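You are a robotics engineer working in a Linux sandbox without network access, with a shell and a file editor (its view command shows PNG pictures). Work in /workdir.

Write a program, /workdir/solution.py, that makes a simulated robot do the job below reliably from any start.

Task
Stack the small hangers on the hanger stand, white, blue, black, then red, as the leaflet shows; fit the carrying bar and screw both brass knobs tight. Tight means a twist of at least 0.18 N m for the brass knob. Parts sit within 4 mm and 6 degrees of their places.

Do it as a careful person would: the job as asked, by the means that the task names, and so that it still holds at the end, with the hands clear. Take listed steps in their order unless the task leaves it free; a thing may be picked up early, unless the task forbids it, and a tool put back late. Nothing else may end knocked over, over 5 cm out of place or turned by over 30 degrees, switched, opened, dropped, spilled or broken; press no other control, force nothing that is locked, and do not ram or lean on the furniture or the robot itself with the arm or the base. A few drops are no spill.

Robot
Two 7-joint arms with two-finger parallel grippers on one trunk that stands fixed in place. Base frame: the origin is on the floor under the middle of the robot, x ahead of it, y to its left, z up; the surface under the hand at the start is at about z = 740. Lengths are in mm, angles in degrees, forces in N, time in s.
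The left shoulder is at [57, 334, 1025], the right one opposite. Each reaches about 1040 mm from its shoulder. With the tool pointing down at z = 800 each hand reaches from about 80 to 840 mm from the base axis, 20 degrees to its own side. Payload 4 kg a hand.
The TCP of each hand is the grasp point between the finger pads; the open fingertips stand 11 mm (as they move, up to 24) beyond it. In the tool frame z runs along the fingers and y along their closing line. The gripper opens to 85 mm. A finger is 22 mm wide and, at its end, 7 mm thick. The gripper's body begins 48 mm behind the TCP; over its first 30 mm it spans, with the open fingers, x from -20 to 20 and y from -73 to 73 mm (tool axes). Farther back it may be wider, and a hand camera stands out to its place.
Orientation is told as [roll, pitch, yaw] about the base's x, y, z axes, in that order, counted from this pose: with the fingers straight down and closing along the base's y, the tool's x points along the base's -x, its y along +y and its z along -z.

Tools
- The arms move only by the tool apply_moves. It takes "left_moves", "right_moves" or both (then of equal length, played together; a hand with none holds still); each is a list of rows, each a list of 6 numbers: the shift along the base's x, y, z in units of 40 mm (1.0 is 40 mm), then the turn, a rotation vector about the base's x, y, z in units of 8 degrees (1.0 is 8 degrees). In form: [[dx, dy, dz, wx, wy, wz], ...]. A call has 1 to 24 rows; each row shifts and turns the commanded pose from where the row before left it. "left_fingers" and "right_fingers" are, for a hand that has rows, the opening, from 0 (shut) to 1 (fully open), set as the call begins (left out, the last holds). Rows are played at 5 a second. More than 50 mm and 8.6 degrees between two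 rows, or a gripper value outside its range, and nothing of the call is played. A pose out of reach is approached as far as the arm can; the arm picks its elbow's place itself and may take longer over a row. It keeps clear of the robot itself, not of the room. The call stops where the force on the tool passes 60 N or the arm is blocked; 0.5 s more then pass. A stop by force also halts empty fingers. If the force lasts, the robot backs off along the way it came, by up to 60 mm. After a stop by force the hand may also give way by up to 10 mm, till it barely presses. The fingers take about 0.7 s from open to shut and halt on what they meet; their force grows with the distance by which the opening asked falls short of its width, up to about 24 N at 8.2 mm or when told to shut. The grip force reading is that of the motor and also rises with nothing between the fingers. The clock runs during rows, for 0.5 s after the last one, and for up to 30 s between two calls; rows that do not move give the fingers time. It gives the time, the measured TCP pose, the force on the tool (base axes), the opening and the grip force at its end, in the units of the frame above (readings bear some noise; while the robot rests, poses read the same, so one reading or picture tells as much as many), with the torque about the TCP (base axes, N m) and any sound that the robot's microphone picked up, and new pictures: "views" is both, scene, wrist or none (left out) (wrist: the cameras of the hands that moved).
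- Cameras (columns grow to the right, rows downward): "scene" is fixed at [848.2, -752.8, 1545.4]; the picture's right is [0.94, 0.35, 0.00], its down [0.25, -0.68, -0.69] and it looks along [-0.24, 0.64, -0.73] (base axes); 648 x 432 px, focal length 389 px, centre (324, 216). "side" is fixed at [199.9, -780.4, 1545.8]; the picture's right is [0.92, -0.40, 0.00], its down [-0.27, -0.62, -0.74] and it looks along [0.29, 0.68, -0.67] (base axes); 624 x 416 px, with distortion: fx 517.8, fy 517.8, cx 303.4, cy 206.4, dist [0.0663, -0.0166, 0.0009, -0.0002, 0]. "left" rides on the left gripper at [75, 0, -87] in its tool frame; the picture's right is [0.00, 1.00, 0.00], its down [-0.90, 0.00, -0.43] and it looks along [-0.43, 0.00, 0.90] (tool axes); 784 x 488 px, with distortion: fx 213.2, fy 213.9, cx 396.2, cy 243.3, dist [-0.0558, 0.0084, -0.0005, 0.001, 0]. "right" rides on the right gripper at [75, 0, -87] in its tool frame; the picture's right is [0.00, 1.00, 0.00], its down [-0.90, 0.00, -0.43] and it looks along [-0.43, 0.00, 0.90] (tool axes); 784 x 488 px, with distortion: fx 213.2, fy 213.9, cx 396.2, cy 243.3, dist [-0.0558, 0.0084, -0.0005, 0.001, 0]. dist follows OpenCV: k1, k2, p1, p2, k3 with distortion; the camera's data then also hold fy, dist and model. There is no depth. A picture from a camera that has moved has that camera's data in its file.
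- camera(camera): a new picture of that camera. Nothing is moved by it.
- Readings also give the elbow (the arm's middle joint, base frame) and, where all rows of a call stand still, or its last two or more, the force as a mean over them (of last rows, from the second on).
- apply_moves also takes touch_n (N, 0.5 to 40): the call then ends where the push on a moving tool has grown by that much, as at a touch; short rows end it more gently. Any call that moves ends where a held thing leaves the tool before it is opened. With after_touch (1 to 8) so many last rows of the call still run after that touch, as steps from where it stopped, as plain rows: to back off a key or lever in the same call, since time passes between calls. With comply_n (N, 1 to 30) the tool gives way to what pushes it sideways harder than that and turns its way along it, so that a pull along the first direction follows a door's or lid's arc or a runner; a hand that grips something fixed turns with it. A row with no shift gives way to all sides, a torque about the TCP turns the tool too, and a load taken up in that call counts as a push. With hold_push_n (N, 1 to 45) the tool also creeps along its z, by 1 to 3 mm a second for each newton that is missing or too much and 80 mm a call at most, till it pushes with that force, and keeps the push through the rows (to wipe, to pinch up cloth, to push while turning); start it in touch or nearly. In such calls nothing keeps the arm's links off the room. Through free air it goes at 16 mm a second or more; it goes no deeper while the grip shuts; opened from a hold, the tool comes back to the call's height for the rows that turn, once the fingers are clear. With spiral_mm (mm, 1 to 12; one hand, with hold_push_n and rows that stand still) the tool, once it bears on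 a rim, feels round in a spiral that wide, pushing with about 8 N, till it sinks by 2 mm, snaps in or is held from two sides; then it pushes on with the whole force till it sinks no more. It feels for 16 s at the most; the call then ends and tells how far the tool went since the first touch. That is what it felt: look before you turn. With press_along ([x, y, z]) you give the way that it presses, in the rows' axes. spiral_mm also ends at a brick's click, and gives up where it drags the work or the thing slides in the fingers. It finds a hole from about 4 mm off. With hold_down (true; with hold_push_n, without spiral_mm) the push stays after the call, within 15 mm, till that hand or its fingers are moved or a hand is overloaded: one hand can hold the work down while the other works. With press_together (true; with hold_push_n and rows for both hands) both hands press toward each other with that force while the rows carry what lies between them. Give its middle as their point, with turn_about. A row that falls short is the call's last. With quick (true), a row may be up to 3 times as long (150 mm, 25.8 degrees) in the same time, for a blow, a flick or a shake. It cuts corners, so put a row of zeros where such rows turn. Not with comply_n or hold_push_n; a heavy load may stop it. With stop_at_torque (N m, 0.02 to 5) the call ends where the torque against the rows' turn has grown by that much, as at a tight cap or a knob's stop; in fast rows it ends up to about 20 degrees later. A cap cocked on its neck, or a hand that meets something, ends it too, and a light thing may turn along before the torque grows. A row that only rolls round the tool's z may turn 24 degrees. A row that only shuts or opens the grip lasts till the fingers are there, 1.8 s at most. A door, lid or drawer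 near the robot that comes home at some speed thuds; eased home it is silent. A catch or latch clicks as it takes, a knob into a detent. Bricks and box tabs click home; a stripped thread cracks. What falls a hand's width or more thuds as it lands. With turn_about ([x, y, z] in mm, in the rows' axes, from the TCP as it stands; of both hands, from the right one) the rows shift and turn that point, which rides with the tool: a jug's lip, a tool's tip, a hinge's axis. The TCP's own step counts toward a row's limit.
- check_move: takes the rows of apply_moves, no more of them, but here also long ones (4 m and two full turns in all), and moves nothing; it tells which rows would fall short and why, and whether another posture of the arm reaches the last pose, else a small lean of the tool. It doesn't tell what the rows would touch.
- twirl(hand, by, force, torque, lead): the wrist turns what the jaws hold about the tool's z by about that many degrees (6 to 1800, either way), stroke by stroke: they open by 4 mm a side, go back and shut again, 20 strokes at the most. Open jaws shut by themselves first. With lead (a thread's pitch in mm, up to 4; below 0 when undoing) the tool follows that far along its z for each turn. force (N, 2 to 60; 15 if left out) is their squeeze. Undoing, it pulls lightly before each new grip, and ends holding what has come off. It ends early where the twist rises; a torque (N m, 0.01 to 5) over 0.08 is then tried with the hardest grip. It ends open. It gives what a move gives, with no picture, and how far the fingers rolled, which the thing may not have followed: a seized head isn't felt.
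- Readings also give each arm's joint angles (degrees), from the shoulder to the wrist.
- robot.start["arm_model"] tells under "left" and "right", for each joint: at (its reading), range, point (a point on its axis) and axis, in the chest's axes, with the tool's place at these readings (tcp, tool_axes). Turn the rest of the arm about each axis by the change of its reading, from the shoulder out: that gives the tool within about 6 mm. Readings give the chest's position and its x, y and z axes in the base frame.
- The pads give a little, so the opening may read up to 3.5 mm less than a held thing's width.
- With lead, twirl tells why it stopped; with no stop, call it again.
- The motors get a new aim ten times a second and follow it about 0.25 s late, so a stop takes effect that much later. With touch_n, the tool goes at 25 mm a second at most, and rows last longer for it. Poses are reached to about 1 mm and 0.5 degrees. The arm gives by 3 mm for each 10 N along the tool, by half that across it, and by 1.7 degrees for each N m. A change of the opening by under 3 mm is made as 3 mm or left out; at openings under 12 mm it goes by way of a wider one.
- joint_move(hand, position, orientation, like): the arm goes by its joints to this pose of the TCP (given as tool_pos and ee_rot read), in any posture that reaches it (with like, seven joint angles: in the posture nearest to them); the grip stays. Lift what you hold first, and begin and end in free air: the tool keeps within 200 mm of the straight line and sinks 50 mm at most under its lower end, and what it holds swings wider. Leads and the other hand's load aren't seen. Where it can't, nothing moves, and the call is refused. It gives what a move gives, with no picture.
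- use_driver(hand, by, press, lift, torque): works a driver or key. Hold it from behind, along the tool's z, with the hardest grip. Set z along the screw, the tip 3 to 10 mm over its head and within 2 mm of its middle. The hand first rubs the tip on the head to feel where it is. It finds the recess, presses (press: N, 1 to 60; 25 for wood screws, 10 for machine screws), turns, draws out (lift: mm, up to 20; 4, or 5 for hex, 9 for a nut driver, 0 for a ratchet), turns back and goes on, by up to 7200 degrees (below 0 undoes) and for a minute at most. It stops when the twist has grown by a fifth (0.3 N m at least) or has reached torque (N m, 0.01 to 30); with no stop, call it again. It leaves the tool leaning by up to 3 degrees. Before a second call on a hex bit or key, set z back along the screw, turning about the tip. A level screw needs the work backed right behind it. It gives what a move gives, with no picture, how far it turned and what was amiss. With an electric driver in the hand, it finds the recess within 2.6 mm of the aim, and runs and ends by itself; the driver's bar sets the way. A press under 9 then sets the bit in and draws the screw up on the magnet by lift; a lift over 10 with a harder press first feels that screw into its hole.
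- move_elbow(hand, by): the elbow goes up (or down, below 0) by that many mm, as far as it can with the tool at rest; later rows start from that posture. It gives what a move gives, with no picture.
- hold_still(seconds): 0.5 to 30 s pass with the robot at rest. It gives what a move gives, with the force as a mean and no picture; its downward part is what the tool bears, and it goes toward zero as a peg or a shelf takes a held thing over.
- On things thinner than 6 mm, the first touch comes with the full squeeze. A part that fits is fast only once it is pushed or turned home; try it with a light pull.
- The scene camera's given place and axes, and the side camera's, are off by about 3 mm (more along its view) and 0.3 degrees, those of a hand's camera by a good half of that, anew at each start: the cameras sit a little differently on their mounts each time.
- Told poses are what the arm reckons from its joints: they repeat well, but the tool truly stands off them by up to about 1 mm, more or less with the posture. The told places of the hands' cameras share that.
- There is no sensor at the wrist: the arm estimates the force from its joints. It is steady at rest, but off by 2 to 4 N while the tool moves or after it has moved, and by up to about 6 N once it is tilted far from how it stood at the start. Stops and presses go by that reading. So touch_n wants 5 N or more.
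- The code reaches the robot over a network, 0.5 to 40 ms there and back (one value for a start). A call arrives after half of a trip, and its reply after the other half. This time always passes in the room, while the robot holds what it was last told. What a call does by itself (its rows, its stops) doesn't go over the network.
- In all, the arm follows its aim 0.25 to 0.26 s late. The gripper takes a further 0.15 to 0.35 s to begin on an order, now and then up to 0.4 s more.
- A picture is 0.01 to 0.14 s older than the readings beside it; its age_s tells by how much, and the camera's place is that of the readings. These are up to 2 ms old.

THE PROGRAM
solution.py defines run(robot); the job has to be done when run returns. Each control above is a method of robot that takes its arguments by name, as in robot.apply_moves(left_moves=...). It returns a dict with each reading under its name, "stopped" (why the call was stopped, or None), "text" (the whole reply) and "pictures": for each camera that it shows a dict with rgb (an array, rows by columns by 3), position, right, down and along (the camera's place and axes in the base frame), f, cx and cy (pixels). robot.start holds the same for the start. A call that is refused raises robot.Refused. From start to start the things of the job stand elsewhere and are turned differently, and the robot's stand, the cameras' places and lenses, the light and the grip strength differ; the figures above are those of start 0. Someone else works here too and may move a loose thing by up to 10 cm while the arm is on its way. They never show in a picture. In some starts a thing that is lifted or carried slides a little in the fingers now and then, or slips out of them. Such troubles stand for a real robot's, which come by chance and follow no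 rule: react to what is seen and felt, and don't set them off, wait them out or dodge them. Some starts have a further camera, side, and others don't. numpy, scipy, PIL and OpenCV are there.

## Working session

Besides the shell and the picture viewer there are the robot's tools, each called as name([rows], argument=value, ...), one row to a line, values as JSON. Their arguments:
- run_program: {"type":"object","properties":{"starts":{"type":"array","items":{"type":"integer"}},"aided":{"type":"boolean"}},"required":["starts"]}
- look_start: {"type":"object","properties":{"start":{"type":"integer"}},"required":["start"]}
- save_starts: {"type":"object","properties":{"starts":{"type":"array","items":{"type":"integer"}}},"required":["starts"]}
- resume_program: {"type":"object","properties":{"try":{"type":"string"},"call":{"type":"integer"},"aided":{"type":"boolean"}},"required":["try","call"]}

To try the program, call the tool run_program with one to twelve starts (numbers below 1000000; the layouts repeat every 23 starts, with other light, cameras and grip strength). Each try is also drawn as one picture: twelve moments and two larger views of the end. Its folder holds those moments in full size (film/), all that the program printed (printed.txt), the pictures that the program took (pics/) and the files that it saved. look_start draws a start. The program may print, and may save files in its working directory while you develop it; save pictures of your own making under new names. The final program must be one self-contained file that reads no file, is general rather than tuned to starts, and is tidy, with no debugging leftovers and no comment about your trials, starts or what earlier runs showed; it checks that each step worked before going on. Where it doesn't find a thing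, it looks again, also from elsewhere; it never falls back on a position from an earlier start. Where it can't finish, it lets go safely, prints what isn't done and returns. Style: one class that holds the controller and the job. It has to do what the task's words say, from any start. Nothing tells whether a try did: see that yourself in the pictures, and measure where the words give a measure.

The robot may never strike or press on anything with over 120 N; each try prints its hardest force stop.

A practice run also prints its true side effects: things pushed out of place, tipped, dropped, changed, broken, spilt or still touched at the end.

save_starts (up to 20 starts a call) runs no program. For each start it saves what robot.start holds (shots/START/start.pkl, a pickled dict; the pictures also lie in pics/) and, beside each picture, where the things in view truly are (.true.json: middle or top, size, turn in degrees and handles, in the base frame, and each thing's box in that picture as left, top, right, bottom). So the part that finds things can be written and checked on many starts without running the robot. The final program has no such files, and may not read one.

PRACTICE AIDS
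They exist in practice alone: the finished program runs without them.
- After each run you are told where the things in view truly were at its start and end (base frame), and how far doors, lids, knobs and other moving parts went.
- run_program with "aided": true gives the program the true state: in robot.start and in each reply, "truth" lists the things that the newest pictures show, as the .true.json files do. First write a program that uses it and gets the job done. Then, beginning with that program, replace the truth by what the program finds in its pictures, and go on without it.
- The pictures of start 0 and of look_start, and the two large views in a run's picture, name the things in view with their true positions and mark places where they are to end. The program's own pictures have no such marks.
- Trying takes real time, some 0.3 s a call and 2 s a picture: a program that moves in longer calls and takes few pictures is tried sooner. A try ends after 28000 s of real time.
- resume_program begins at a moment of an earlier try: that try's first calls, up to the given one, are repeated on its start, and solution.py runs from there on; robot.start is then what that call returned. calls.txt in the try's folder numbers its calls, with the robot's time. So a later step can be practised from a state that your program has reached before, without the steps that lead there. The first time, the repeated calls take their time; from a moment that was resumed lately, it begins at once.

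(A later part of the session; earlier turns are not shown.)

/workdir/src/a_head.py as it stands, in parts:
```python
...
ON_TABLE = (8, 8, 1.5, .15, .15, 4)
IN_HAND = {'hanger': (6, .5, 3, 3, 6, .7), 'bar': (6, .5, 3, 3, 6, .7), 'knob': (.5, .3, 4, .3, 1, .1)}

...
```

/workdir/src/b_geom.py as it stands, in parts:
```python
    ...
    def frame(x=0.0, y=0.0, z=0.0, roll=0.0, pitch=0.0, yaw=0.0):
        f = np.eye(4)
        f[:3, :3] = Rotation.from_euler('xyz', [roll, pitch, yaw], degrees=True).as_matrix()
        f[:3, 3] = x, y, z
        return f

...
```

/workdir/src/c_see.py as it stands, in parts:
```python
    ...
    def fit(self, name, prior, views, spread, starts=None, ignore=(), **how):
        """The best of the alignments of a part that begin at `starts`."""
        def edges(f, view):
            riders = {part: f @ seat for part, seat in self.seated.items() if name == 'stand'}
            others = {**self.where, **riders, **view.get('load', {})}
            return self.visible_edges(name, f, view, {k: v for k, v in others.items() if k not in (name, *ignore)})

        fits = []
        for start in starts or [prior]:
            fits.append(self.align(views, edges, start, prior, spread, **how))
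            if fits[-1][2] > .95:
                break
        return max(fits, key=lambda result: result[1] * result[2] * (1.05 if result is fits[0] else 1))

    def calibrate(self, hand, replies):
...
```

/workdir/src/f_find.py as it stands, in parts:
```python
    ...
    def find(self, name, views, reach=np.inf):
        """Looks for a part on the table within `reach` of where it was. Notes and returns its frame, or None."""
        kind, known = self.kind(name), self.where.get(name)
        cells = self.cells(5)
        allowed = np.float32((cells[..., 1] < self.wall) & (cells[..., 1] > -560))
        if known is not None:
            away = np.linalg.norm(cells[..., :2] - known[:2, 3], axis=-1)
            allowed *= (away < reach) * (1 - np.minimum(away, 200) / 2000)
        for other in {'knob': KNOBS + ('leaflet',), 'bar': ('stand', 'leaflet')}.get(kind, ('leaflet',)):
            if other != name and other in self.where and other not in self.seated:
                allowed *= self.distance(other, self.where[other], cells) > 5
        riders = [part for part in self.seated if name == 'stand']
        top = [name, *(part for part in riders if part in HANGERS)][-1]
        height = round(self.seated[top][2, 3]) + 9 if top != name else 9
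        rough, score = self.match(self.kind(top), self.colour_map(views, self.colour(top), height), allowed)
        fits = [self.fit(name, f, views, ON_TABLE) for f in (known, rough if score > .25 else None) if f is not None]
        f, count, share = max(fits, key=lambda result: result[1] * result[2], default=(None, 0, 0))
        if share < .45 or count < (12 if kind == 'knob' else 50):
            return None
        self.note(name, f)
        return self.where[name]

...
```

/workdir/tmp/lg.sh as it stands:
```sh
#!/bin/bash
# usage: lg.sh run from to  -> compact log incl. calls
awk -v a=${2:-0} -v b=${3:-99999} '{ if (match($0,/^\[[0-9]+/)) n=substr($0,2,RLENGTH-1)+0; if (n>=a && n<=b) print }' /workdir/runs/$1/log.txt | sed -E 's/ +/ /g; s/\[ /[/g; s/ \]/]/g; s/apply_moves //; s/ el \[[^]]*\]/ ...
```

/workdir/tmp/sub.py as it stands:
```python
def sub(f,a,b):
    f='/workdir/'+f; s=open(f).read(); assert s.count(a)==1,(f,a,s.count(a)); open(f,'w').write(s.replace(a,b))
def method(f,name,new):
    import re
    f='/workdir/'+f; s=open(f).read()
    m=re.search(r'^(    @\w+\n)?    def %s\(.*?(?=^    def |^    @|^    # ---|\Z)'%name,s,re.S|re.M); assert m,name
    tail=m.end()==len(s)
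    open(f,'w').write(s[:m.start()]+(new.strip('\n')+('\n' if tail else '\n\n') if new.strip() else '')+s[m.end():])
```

View /workdir/tmp/a.png

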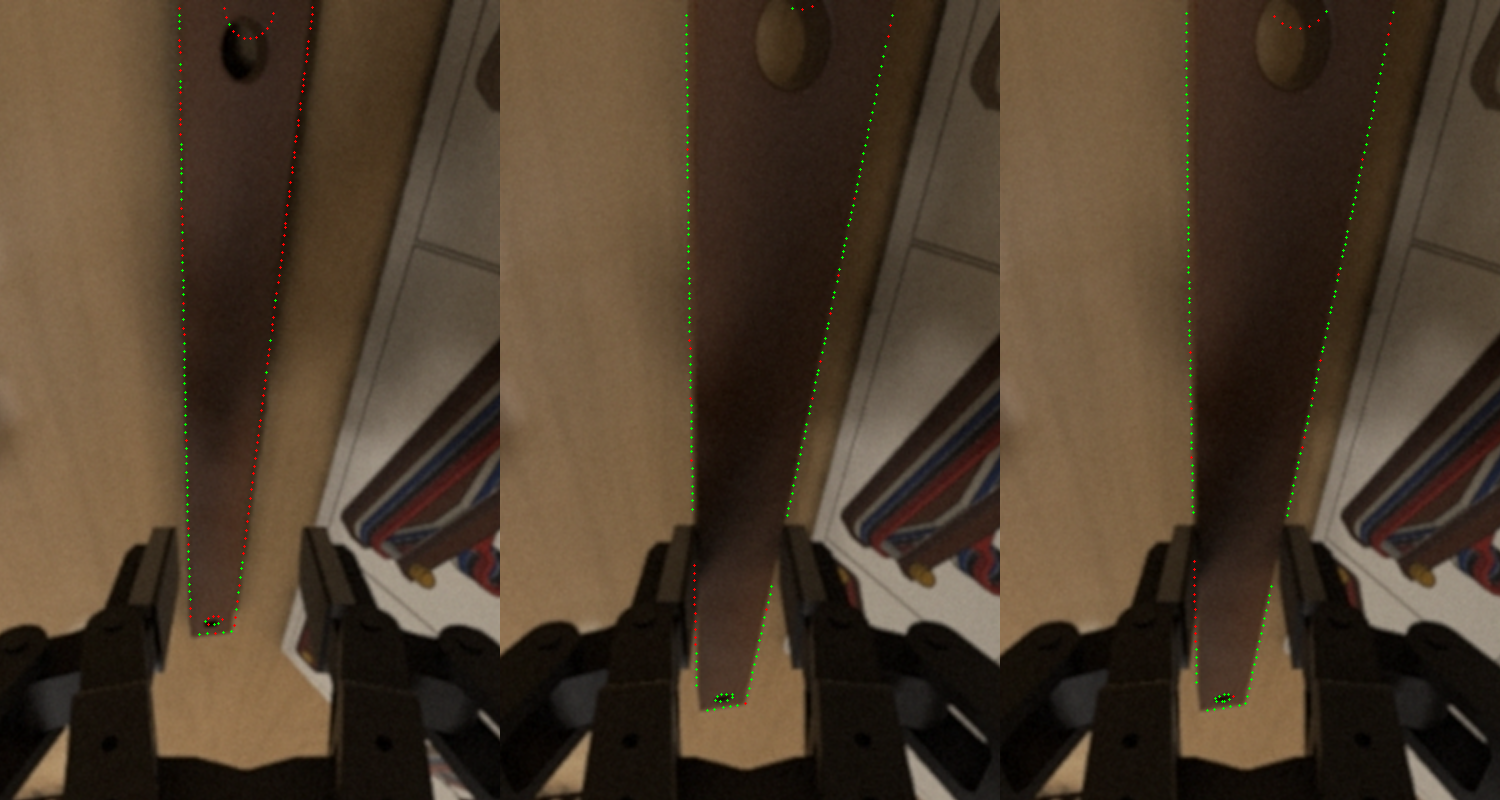

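```bash
cd /workdir; python3 - <<'E'
exec(open('/workdir/tmp/sub.py').read())
sub('src/c_see.py',"""        return max(fits, key=lambda result: result[1] * result[2] * (1.05 if result is fits[0] else 1))
""","""        return max(fits, key=lambda result: result[1] * result[2] ** .3)
""")
sub('src/a_head.py',"IN_HAND = {'hanger': (6, .5, 3, 3, 6, .7), 'bar': (6, .5, 3, 3, 6, .7),","IN_HAND = {'hanger': (6, .5, 1, .7, 1.5, .7), 'bar': (6, .5, 1, 1, 1.5, .7),")
sub('src/f_find.py',"""        fits = [self.fit(name, f, views, ON_TABLE) for f in (known, rough if score > .25 else None) if f is not None]
        f, count, share = max(fits, key=lambda result: result[1] * result[2], default=(None, 0, 0))
""","""        along = (0, -5, 5, -10, 10) if kind == 'bar' else (0,)
        fits = [self.fit(name, f, views, ON_TABLE, [f @ self.frame(x) for x in along])
                for f in (known, rough if score > .25 else None) if f is not None]
        f, count, share = max(fits, key=lambda result: result[1] * result[2] ** .3, default=(None, 0, 0))
""")
E
python3 tmp/k7.py "
S=seqs('bar'); go('bar','new',S,1)
c,v,d=loadv('017_start3',42); f=c.find('bar',[v],130); print(terr(c,d['reply']['truth'],'bar',f))" > tmp/o1.txt &
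python3 tmp/k7.py "
S=seqs('hanger',['017_start1','021_start5','021_start7','021_start0'],4); go('hanger','new',S)"; wait; grep -E "start3|start7|rms|^\[" tmp/o1.txt
```

```text
new 68 rms [0.9  0.72 0.94 0.33 0.69] mean [-0.61 -0.58  0.76 -0.05 -0.16] max [2.02 1.3  1.71 0.72 2.83]
017_start3 43:-5.2,-0.7,0.4,0.6 44:-0.0,-0.6,1.2,-0.2 45:0.9,-0.3,-0.5,0.4 46:0.2,-0.9,-0.0,-1.6 47:1.1,-0.1,1.5,-0.1 48:0.5,-0.2,-1.1,0.2 49:0.3,0.6,-2.0,0.9 50:0.9,-0.0,-1.5,0.0 51:-0.0,0.4,-1.4,-0.0
017_start3 63:1.1,0.0,-0.6,0.1 64:1.2,0.4,-0.5,0.7 65:1.4,0.3,-0.9,-0.9 66:1.5,0.7,-0.8,-0.7 67:0.8,0.4,-0.6,-0.3
021_start7 44:0.2,-0.9,3.1,-2.7
021_start7 50:1.4,-0.2,-0.1,0.2 51:1.6,-0.4,1.9,-0.9 52:0.9,0.2,1.5,-0.8 53:1.3,0.5,2.2,-1.2 54:1.9,-0.3,0.2,0.6 55:1.2,0.0,0.9,-0.2 56:1.2,0.3,1.9,-1.0 57:1.5,-0.9,1.6,-0.8 58:1.7,0.4,0.4,0.6
021_start7 78:-0.5,-0.1,-0.9,0.2 79:0.7,0.0,-1.2,0.4 80:0.1,0.2,-1.4,-0.8 81:0.1,0.4,-0.1,-0.3 82:0.0,0.6,-1.2,0.5
new 72 rms [1.1  0.56 1.03 0.37 0.82] mean [ 0.48 -0.08  0.14 -0.02 -0.05] max [5.23 1.76 3.06 0.82 3.26]
[-8.12  0.37  0.    0.33  0.  ]
```

```bash
cd /workdir; W=175 tmp/lg.sh 021_start15 18 108 | grep -vE "^\[[0-9]+ t[0-9]+\] +\. " | grep -E "stand|SLIDE|TROUBLE|INSTALL" | cut -c1-160 | head -40
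```

```text
[20 t45] match stand [581. 9. 740. 0. 0. 6.] 0.68
[20 t45] fit find stand [10] [539.9 24.7 739.2 -0. 0. 4.6] d [1.5 -2. -0.8 -0. 0. 0.1] n55 sh0.11 err [-39.3 16.6 -0.8] -0.4 tilt 0
[20 t45] fit find stand [10] [578.9 9. 738.7 -0.1 0.1 5.6] d [-2.1 0.2 -1.3 -0.1 0.1 -0.4] n305 sh0.54 err [-0.8 1. -1.4] 0.6 tilt 0
[20 t45] SLIDE stand [-40.8 19. 0.]
[22 t50] match stand [581. 9. 740. 0. 0. 3.] 0.73
[22 t50] fit find stand [11] [579.3 7.6 740. -0. 0. 4.5] d [0.2 -1.6 -0. -0. 0. -1.] n398 sh0.82 err [0.1 -0.4 -0.] -0.5 tilt 0
[22 t50] fit find stand [11] [581.7 9.1 738.2 -0.1 0. 4.1] d [0.7 0.1 -1.8 -0.1 0. 1.1] n216 sh0.43 err [2.7 1.2 -1.8] -0.9 tilt 0
[28 t60] match stand [578. 9. 740. 0. 0. 6.] 0.68
[28 t60] fit find stand [12] [539.8 24.7 739.2 0. 0. 4.8] d [1.1 -2. -0.8 0. 0. 0.3] n54 sh0.11 err [-39.6 16.6 -0.8] -0.2 tilt 0
[28 t60] fit find stand [12] [578.8 9.6 738.8 -0.1 0.1 5.6] d [0.8 0.5 -1.2 -0.1 0.1 -0.4] n310 sh0.55 err [-0.9 1.6 -1.3] 0.6 tilt 0
[28 t60] SLIDE stand [-40.8 19. 0.]
[30 t65] match stand [581. 9. 740. 0. 0. 3.] 0.73
[30 t65] fit find stand [13] [578.8 7.5 739.8 0. 0. 4.5] d [-0.3 -2.2 -0.2 0. 0. -1.] n396 sh0.82 err [-0.4 -0.6 -0.2] -0.5 tilt 0
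[30 t65] fit find stand [13] [581. 9.3 737.5 -0.1 0. 4.] d [0. 0.3 -2.5 -0.1 0. 1.] n218 sh0.43 err [2.1 1.3 -2.6] -1.0 tilt 0
[36 t74] match stand [578. 9. 740. 0. 0. 6.] 0.67
[36 t74] fit find stand [14] [538.9 24.9 739.7 -0. 0. 4.3] d [0.7 -1.7 -0.3 -0. 0. -0.2] n56 sh0.12 err [-39.2 16.8 -0.3] -0.7 tilt 0
[36 t74] fit find stand [14] [578.4 9.6 738.8 -0.1 0. 5.5] d [0.5 0.6 -1.2 -0.1 0. -0.5] n296 sh0.53 err [-0.2 1.6 -1.2] 0.5 tilt 0
[49 t104] match stand [590. 12. 740. 0. 0. 3.] 0.58
[49 t104] fit find stand [17] [578.2 7.3 739.7 -0. 0. 4.4] d [-0.5 -2.4 -0.3 -0. 0. -1.1] n238 sh0.83 err [0. -0.7 -0.3] -0.6 tilt 0
[49 t104] fit find stand [17] [587.8 11.4 740.1 0. 0. 2.8] d [-2.3 -0.5 0.1 0. 0. -0.2] n123 sh0.43 err [10.4 3.4 0.1] -2.2 tilt 0
[51 t109] fit aim stand [18] [578.3 8.4 739.9 0. 0. 4.6] d [0.2 1. -0.1 0. 0. 0.1] n107 sh0.72 err [0.1 0.3 -0.1] -0.4 tilt 0
[51 t109] fit aim stand [17, 18] [577.9 7.6 738.5 0. 0. 4.5] d [-0.3 0.2 -1.5 0. 0. 0.1] n336 sh0.78 err [-0.3 -0.6 -1.5] -0.5 tilt 0
[60 t130] INSTALL blue
[60 t130] SLIDE stand [-40.8 19. 0.]
[62 t135] fit find stand [22] [577.3 7.2 739.4 -0. -0. 4.9] d [-0.6 -0.2 -0.6 -0. -0. 0.4] n286 sh0.74 err [-1.1 -0.9 -0.6] -0.1 tilt 0
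[62 t135] fit find stand [22] [578.5 6.8 740.8 -0.1 -0. 4.7] d [0.6 0.7 0.8 -0.1 -0. -1.3] n181 sh0.48 err [0.2 -1.2 0.8] -0.3 tilt 0
[68 t144] fit find stand [23] [538.9 27.2 740.7 -0. 0. 4.] d [2.6 0.7 0.7 -0. 0. -0.9] n65 sh0.17 err [-39. 19.1 0.7] -1.0 tilt 0
[68 t144] fit find stand [23] [579.9 10.6 741.3 0. 0.1 2.9] d [2. 1.5 1.3 0. 0.1 -0.1] n217 sh0.69 err [2.6 2.5 1.3] -2.1 tilt 0
[68 t144] SLIDE stand [-40.8 19. 0.]
[72 t158] fit find stand [24] [577.2 9.2 740.9 0.1 0. 4.1] d [-2.9 -1.2 0.9 0.1 0. 1.3] n177 sh0.61 err [-0.8 1.1 1.] -0.9 tilt 0
[72 t158] fit find stand [24] [575.8 8. 738.3 0. -0. 4.1] d [0.7 -1.1 -1.7 0. -0. 1.1] n101 sh0.33 err [-2.3 -0.2 -1.7] -0.9 tilt 0
[78 t168] fit find stand [25] [540.5 25. 740.2 0. -0. 4.7] d [3.8 -3.5 0.2 0. -0. 0.6] n77 sh0.32 err [-29.8 11.9 0.2] -0.3 tilt 0
[78 t168] fit find stand [25] [574.1 14.8 740. 0. 0. 5.] d [5. -0.7 0. 0. 0. -1.] n108 sh0.62 err [3.6 1.7 0.] -0.0 tilt 0
[78 t168] SLIDE stand [-27.2 12.7 0.]
[80 t174] fit find stand [26] [573.1 14.5 739.7 0. -0. 5.1] d [-1. -0.2 -0.3 0. -0. 0.1] n156 sh0.43 err [2.6 1.4 -0.3] 0.1 tilt 0
[80 t174] fit find stand [26] [563.9 14.9 741.5 0. -0. 4.2] d [-2.1 -0. 1.5 0. -0. 1.2] n63 sh0.16 err [-6.1 1.7 1.5] -0.8 tilt 0
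[80 t174] TROUBLE the stand is not where it was ['install', 'bring_stand', 'slide']
[100 t216] fit find stand [27, 28, 29, 30] [570.8 11.6 740.2 0. -0. 4.8] d [-3.6 -2.9 0.2 0. -0. -0.1] n555 sh0.74 err [0.4 -1.6 0.2] -0.2 tilt 0
[100 t216] fit find stand [27, 28, 29, 30] [570.7 11.4 740.3 0. -0. 4.9] d [1.6 -0.8 0.3 0. -0. -1.1] n554 sh0.74 err [0.3 -1.8 0.3] -0.1 tilt 0
[100 t216] INSTALL blue
```

```bash
cd /workdir; wc -l src/*.py tmp/dbg.py; cat mk.sh; cat src/a_head.py src/a_init.py src/b_geom.py
```

```text
   49 src/a_head.py
   19 src/a_init.py
  105 src/b_geom.py
  260 src/c_see.py
  173 src/d_move.py
  119 src/e_plan.py
  103 src/f_find.py
  332 src/g_job.py
    4 src/z_run.py
   70 tmp/dbg.py
 1234 total
#!/bin/bash
cd /workdir; cat src/[a-y]_*.py > solution.py
if [ "$1" = final ]; then cat src/z_run.py >> solution.py; else cat tmp/dbg.py "$@" >> solution.py; fi
python3 -m py_compile solution.py && wc -l solution.py
"""Builds the hanger caddy: four hangers on the stand, the carrying bar, two brass knobs screwed tight.

Lengths are in mm and angles in degrees. A frame is a 4 x 4 matrix. A hand's pose is the vector
(x, y, z, roll, pitch, yaw), with the yaw unwrapped. A part's frame has its origin on the underside, midway
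between the posts, holes or corners, x along that line and y toward the hook or the stand's apex.
"""
import itertools

import cv2
import numpy as np
from scipy import fft
from scipy.spatial.transform import Rotation

HANDS = ('left', 'right')
HANGERS = ('white', 'blue', 'black', 'red')
KNOBS = ('first knob', 'second knob')

TABLE = 740.0
POST = 122.0                    # posts, holes and hanger corners lie this far from the middle
PLATE, SHOULDER, STUD = 20.0, 95.0, 121.0       # heights on the stand
HEIGHT = {'hanger': 10.0, 'bar': 13.0, 'knob': 23.0, 'stand': PLATE}

CELL = 3.0                      # of the map of the table
MAP_X, MAP_Y = np.arange(200, 1010, CELL), np.arange(-660, 780, CELL)

# The mix of red, green and blue (in units of the table's) that is higher inside a part than around it.
CONTRAST = {'white': (0, 0, 1), 'blue': (-1, 0, .6), 'black': (-1, 0, 0), 'red': (1, -1.6, 0),
            'wood': (0, -1, 0), 'brass': (.4, .4, -1.2), 'steel': (-1, 0, .8)}

# Edges of a fully open finger pad that the hand's camera sees, in the tool frame.
PAD_EDGES = np.array([[(9.7, 47.5, 10), (9.7, 44, 10)], [(7, 42, 10), (-6, 42.1, 10)],
                      [(-11, 42.8, 4), (-11, 42.8, -24)], [(-10.6, 43.5, -25.9), (-10.6, 45.5, -25.9)]])
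# How far a fitted frame may stray: shifts along and turns about x, y and z.
ON_TABLE = (8, 8, 1.5, .15, .15, 4)
IN_HAND = {'hanger': (6, .5, 1, .7, 1.5, .7), 'bar': (6, .5, 1, 1, 1.5, .7), 'knob': (.5, .3, 4, .3, 1, .1)}

TIP = 23.5                      # the fingertips stand this far beyond the TCP when they hold something
OPENING = {'hanger': 28.0, 'bar': 38.0, 'knob': 44.0}       # of the fingers, to take a part or let it go
WIDTH = {'hanger': 8.0, 'bar': 26.0, 'knob': 28.0}
SIDE = {'left': 1, 'right': -1}
# The hand behind its fingers, as balls (x, y, z, radius) in the tool frame.
HAND_BALLS = np.array([(81, 0, -99, 21), (58, 30, -155, 22), (58, -30, -155, 22), (-50, 10, -100, 24),
                       (-50, -10, -100, 24), (0, 30, -62, 24), (0, -30, -62, 24), (0, 0, -90, 42), (0, 0, -150, 46),
                       (0, 0, -230, 48), (0, 0, -310, 55)], float)


class Caddy:
    """The controller and the job."""

    def __init__(self, robot):
        self.robot, self.last = robot, robot.start
        self.shapes = self.make_shapes()
        self.mount = {}             # each hand's camera in its tool frame
        self.lens = {}              # and its last view, for its optics
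        self.where = {}             # frames of the things that lie or stand somewhere
        self.seated = {}            # frames, in the stand's, of the parts that are on it
        self.load = None            # the name of the part in a hand and its frame in the tool's
        self.wall = 520.0           # at the table's left end; taken to be near till it is seen
        self.blind = {}             # costs of grips, by hand and kind, for what the camera can't see of the load
        self.tried = []             # the (part, hand, grip) of each pick that was begun
        self.shoulder, self.links = {}, {}
        for hand in HANDS:
            model = robot.start['arm_model'][hand]
            joints = np.array([model['point'][1], model['point'][3], model['point'][5], model['tcp']])
            self.shoulder[hand] = robot.start['chest position'] + joints[0] @ np.array(robot.start['chest axes'])
            self.links[hand] = np.linalg.norm(np.diff(joints, axis=0), axis=1)
        self.grips = {kind: self.make_grips(kind) for kind in WIDTH}

    # ------------------------------------------------------------------ frames and shapes

    @staticmethod
    def frame(x=0.0, y=0.0, z=0.0, roll=0.0, pitch=0.0, yaw=0.0):
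        f = np.eye(4)
        f[:3, :3] = Rotation.from_euler('xyz', [roll, pitch, yaw], degrees=True).as_matrix()
        f[:3, 3] = x, y, z
        return f

    @classmethod
    def tool(cls, pose):
        """The tool's frame at a hand pose."""
        return cls.frame(*pose) @ np.diag([-1.0, 1.0, -1.0, 1.0])

    @staticmethod
    def poses_of(tools):
        """The hand poses of tool frames, with the yaw still wrapped."""
        turns = Rotation.from_matrix(tools[..., :3, :3].reshape(-1, 3, 3) * (-1, 1, -1))
        return np.c_[tools[..., :3, 3].reshape(-1, 3), turns.as_euler('xyz', degrees=True)]

    @staticmethod
    def place(f, points):
        return np.asarray(points, float) @ f[:3, :3].T + f[:3, 3]

    @staticmethod
    def heading(f):
        return np.degrees(np.arctan2(f[1, 0], f[0, 0]))

    @staticmethod
    def lean(f):
        return np.degrees(np.arccos(np.clip(f[2, 2], -1, 1)))

    @staticmethod
    def wrap(angle):
        return (angle + 180) % 360 - 180

    @staticmethod
    def kind(name):
        return 'hanger' if name in HANGERS else 'knob' if name in KNOBS else name

    @staticmethod
    def colour(name):
        return name if name in HANGERS else 'brass' if name in KNOBS else 'steel' if name == 'stud' else 'wood'

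    @classmethod
    def make_shapes(cls):
        """For each kind of part: its flat outline (rim, normals, distance field) and its round bodies."""
        def arc(x, y, r, start, end):
            a = np.radians(np.linspace(start, end, 2 + int(abs(end - start) / 15)))
            return np.c_[x + r * np.cos(a), y + r * np.sin(a)]

        def body(x, *profile):
            return np.concatenate([np.c_[arc(x, 0, r, 0, 360), np.full(26, z)] for r, z in profile])

        outlines = {
            'hanger': [np.r_[arc(POST, 0, 17, -90, 66), [(19.7, 64.4), (4, 78), (4, 90)], arc(0, 114, 24, -40, 200),
                             [(-19.5, 103.6), (-15.4, 105.1)], arc(0, 114, 16, 200, -35), [(-4, 94.3), (-4, 78), (-19.7, 64.4)],
                             arc(-POST, 0, 17, 114, 270)],
                       np.r_[arc(POST, 0, 9, 66, -90), arc(-POST, 0, 9, 270, 114), [(-19.5, 56), (19.5, 56)]]],
            'bar': [np.array([(138, -12.8), (138, 12.8), (-138, 12.8), (-138, -12.8)]),
                    arc(POST, 0, 5, 360, 15), arc(-POST, 0, 5, 360, 15)],
            'stand': [np.r_[arc(133, -16, 10, -90, 0), [(143, 20), (30, 82), (-30, 82), (-143, 20)],
                            arc(-133, -16, 10, 180, 270)]],
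            'knob': [arc(0, 0, 14, 0, 345)],
            'stud': [arc(0, 0, 4, 0, 345)],
            'leaflet': [np.array([(210, 0), (210, 200), (-210, 200), (-210, 0.0)])]}
        bodies = {'stand': [body(x, (r, low), (r, high)) for x in (POST, -POST)
                            for r, low, high in ((8, PLATE, SHOULDER - 2), (4, SHOULDER, STUD))],
                  'knob': [body(0, (9, 0), (9, 4.8)),
                           body(0, (14, 4.8), (14, 16.8), (13.2, 19.2), (11, 21), (7.5, 22.3), (3, 22.9))],
                  'stud': [body(0, (3, 13))]}
        shapes = {}
        for kind, loops in outlines.items():
            rim, normals = [], []
            for loop in loops:
                for a, b in zip(loop, np.roll(loop, -1, 0)):
                    length = np.linalg.norm(b - a)
                    n = max(1, round(length))
                    rim.append(a + (np.arange(n)[:, None] + .5) / n * (b - a))
                    normals.append(np.tile([b[1] - a[1], a[0] - b[0]], (n, 1)) / length)
            solid = np.zeros((1001, 1001), np.uint8)
            cv2.fillPoly(solid, [np.round((loop[:, ::-1] + 250) * 32).astype(np.int32) for loop in loops], 1, shift=4)
            field = (cv2.distanceTransform(1 - solid, cv2.DIST_L2, 5) - cv2.distanceTransform(solid, cv2.DIST_L2, 5)) / 2
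            shapes[kind] = dict(rim=np.concatenate(rim), normals=np.concatenate(normals), field=field,
                                bodies=bodies.get(kind, []))
        return shapes

    def flat_distance(self, kind, xy):
        """How far points lie outside a part's outline, in its own plane."""
        near = np.clip(xy, -250, 250)
        i = np.round((near + 250) * 2).astype(int)
        return self.shapes[kind]['field'][i[..., 0], i[..., 1]] + np.abs(xy - near).max(-1)

    def distance(self, name, f, points):
        """About how far points lie from the part with frame f; below 0 inside it."""
        p, kind = (points - f[:3, 3]) @ f[:3, :3], self.kind(name)
        x, y, z = p[..., 0], p[..., 1], p[..., 2]
        if kind == 'leaflet':
            return np.maximum.reduce([.45 * z - .89 * y, np.abs(x) - 215, z - 270])
        d = np.maximum(self.flat_distance(kind, p[..., :2]), np.maximum(-z, z - HEIGHT[kind]))
        if kind == 'stand':
            r = np.hypot(np.abs(x) - POST, y)
            d = np.minimum.reduce([d, np.maximum(r - 8, z - SHOULDER), np.maximum(r - 4, z - STUD)])
        return d
```

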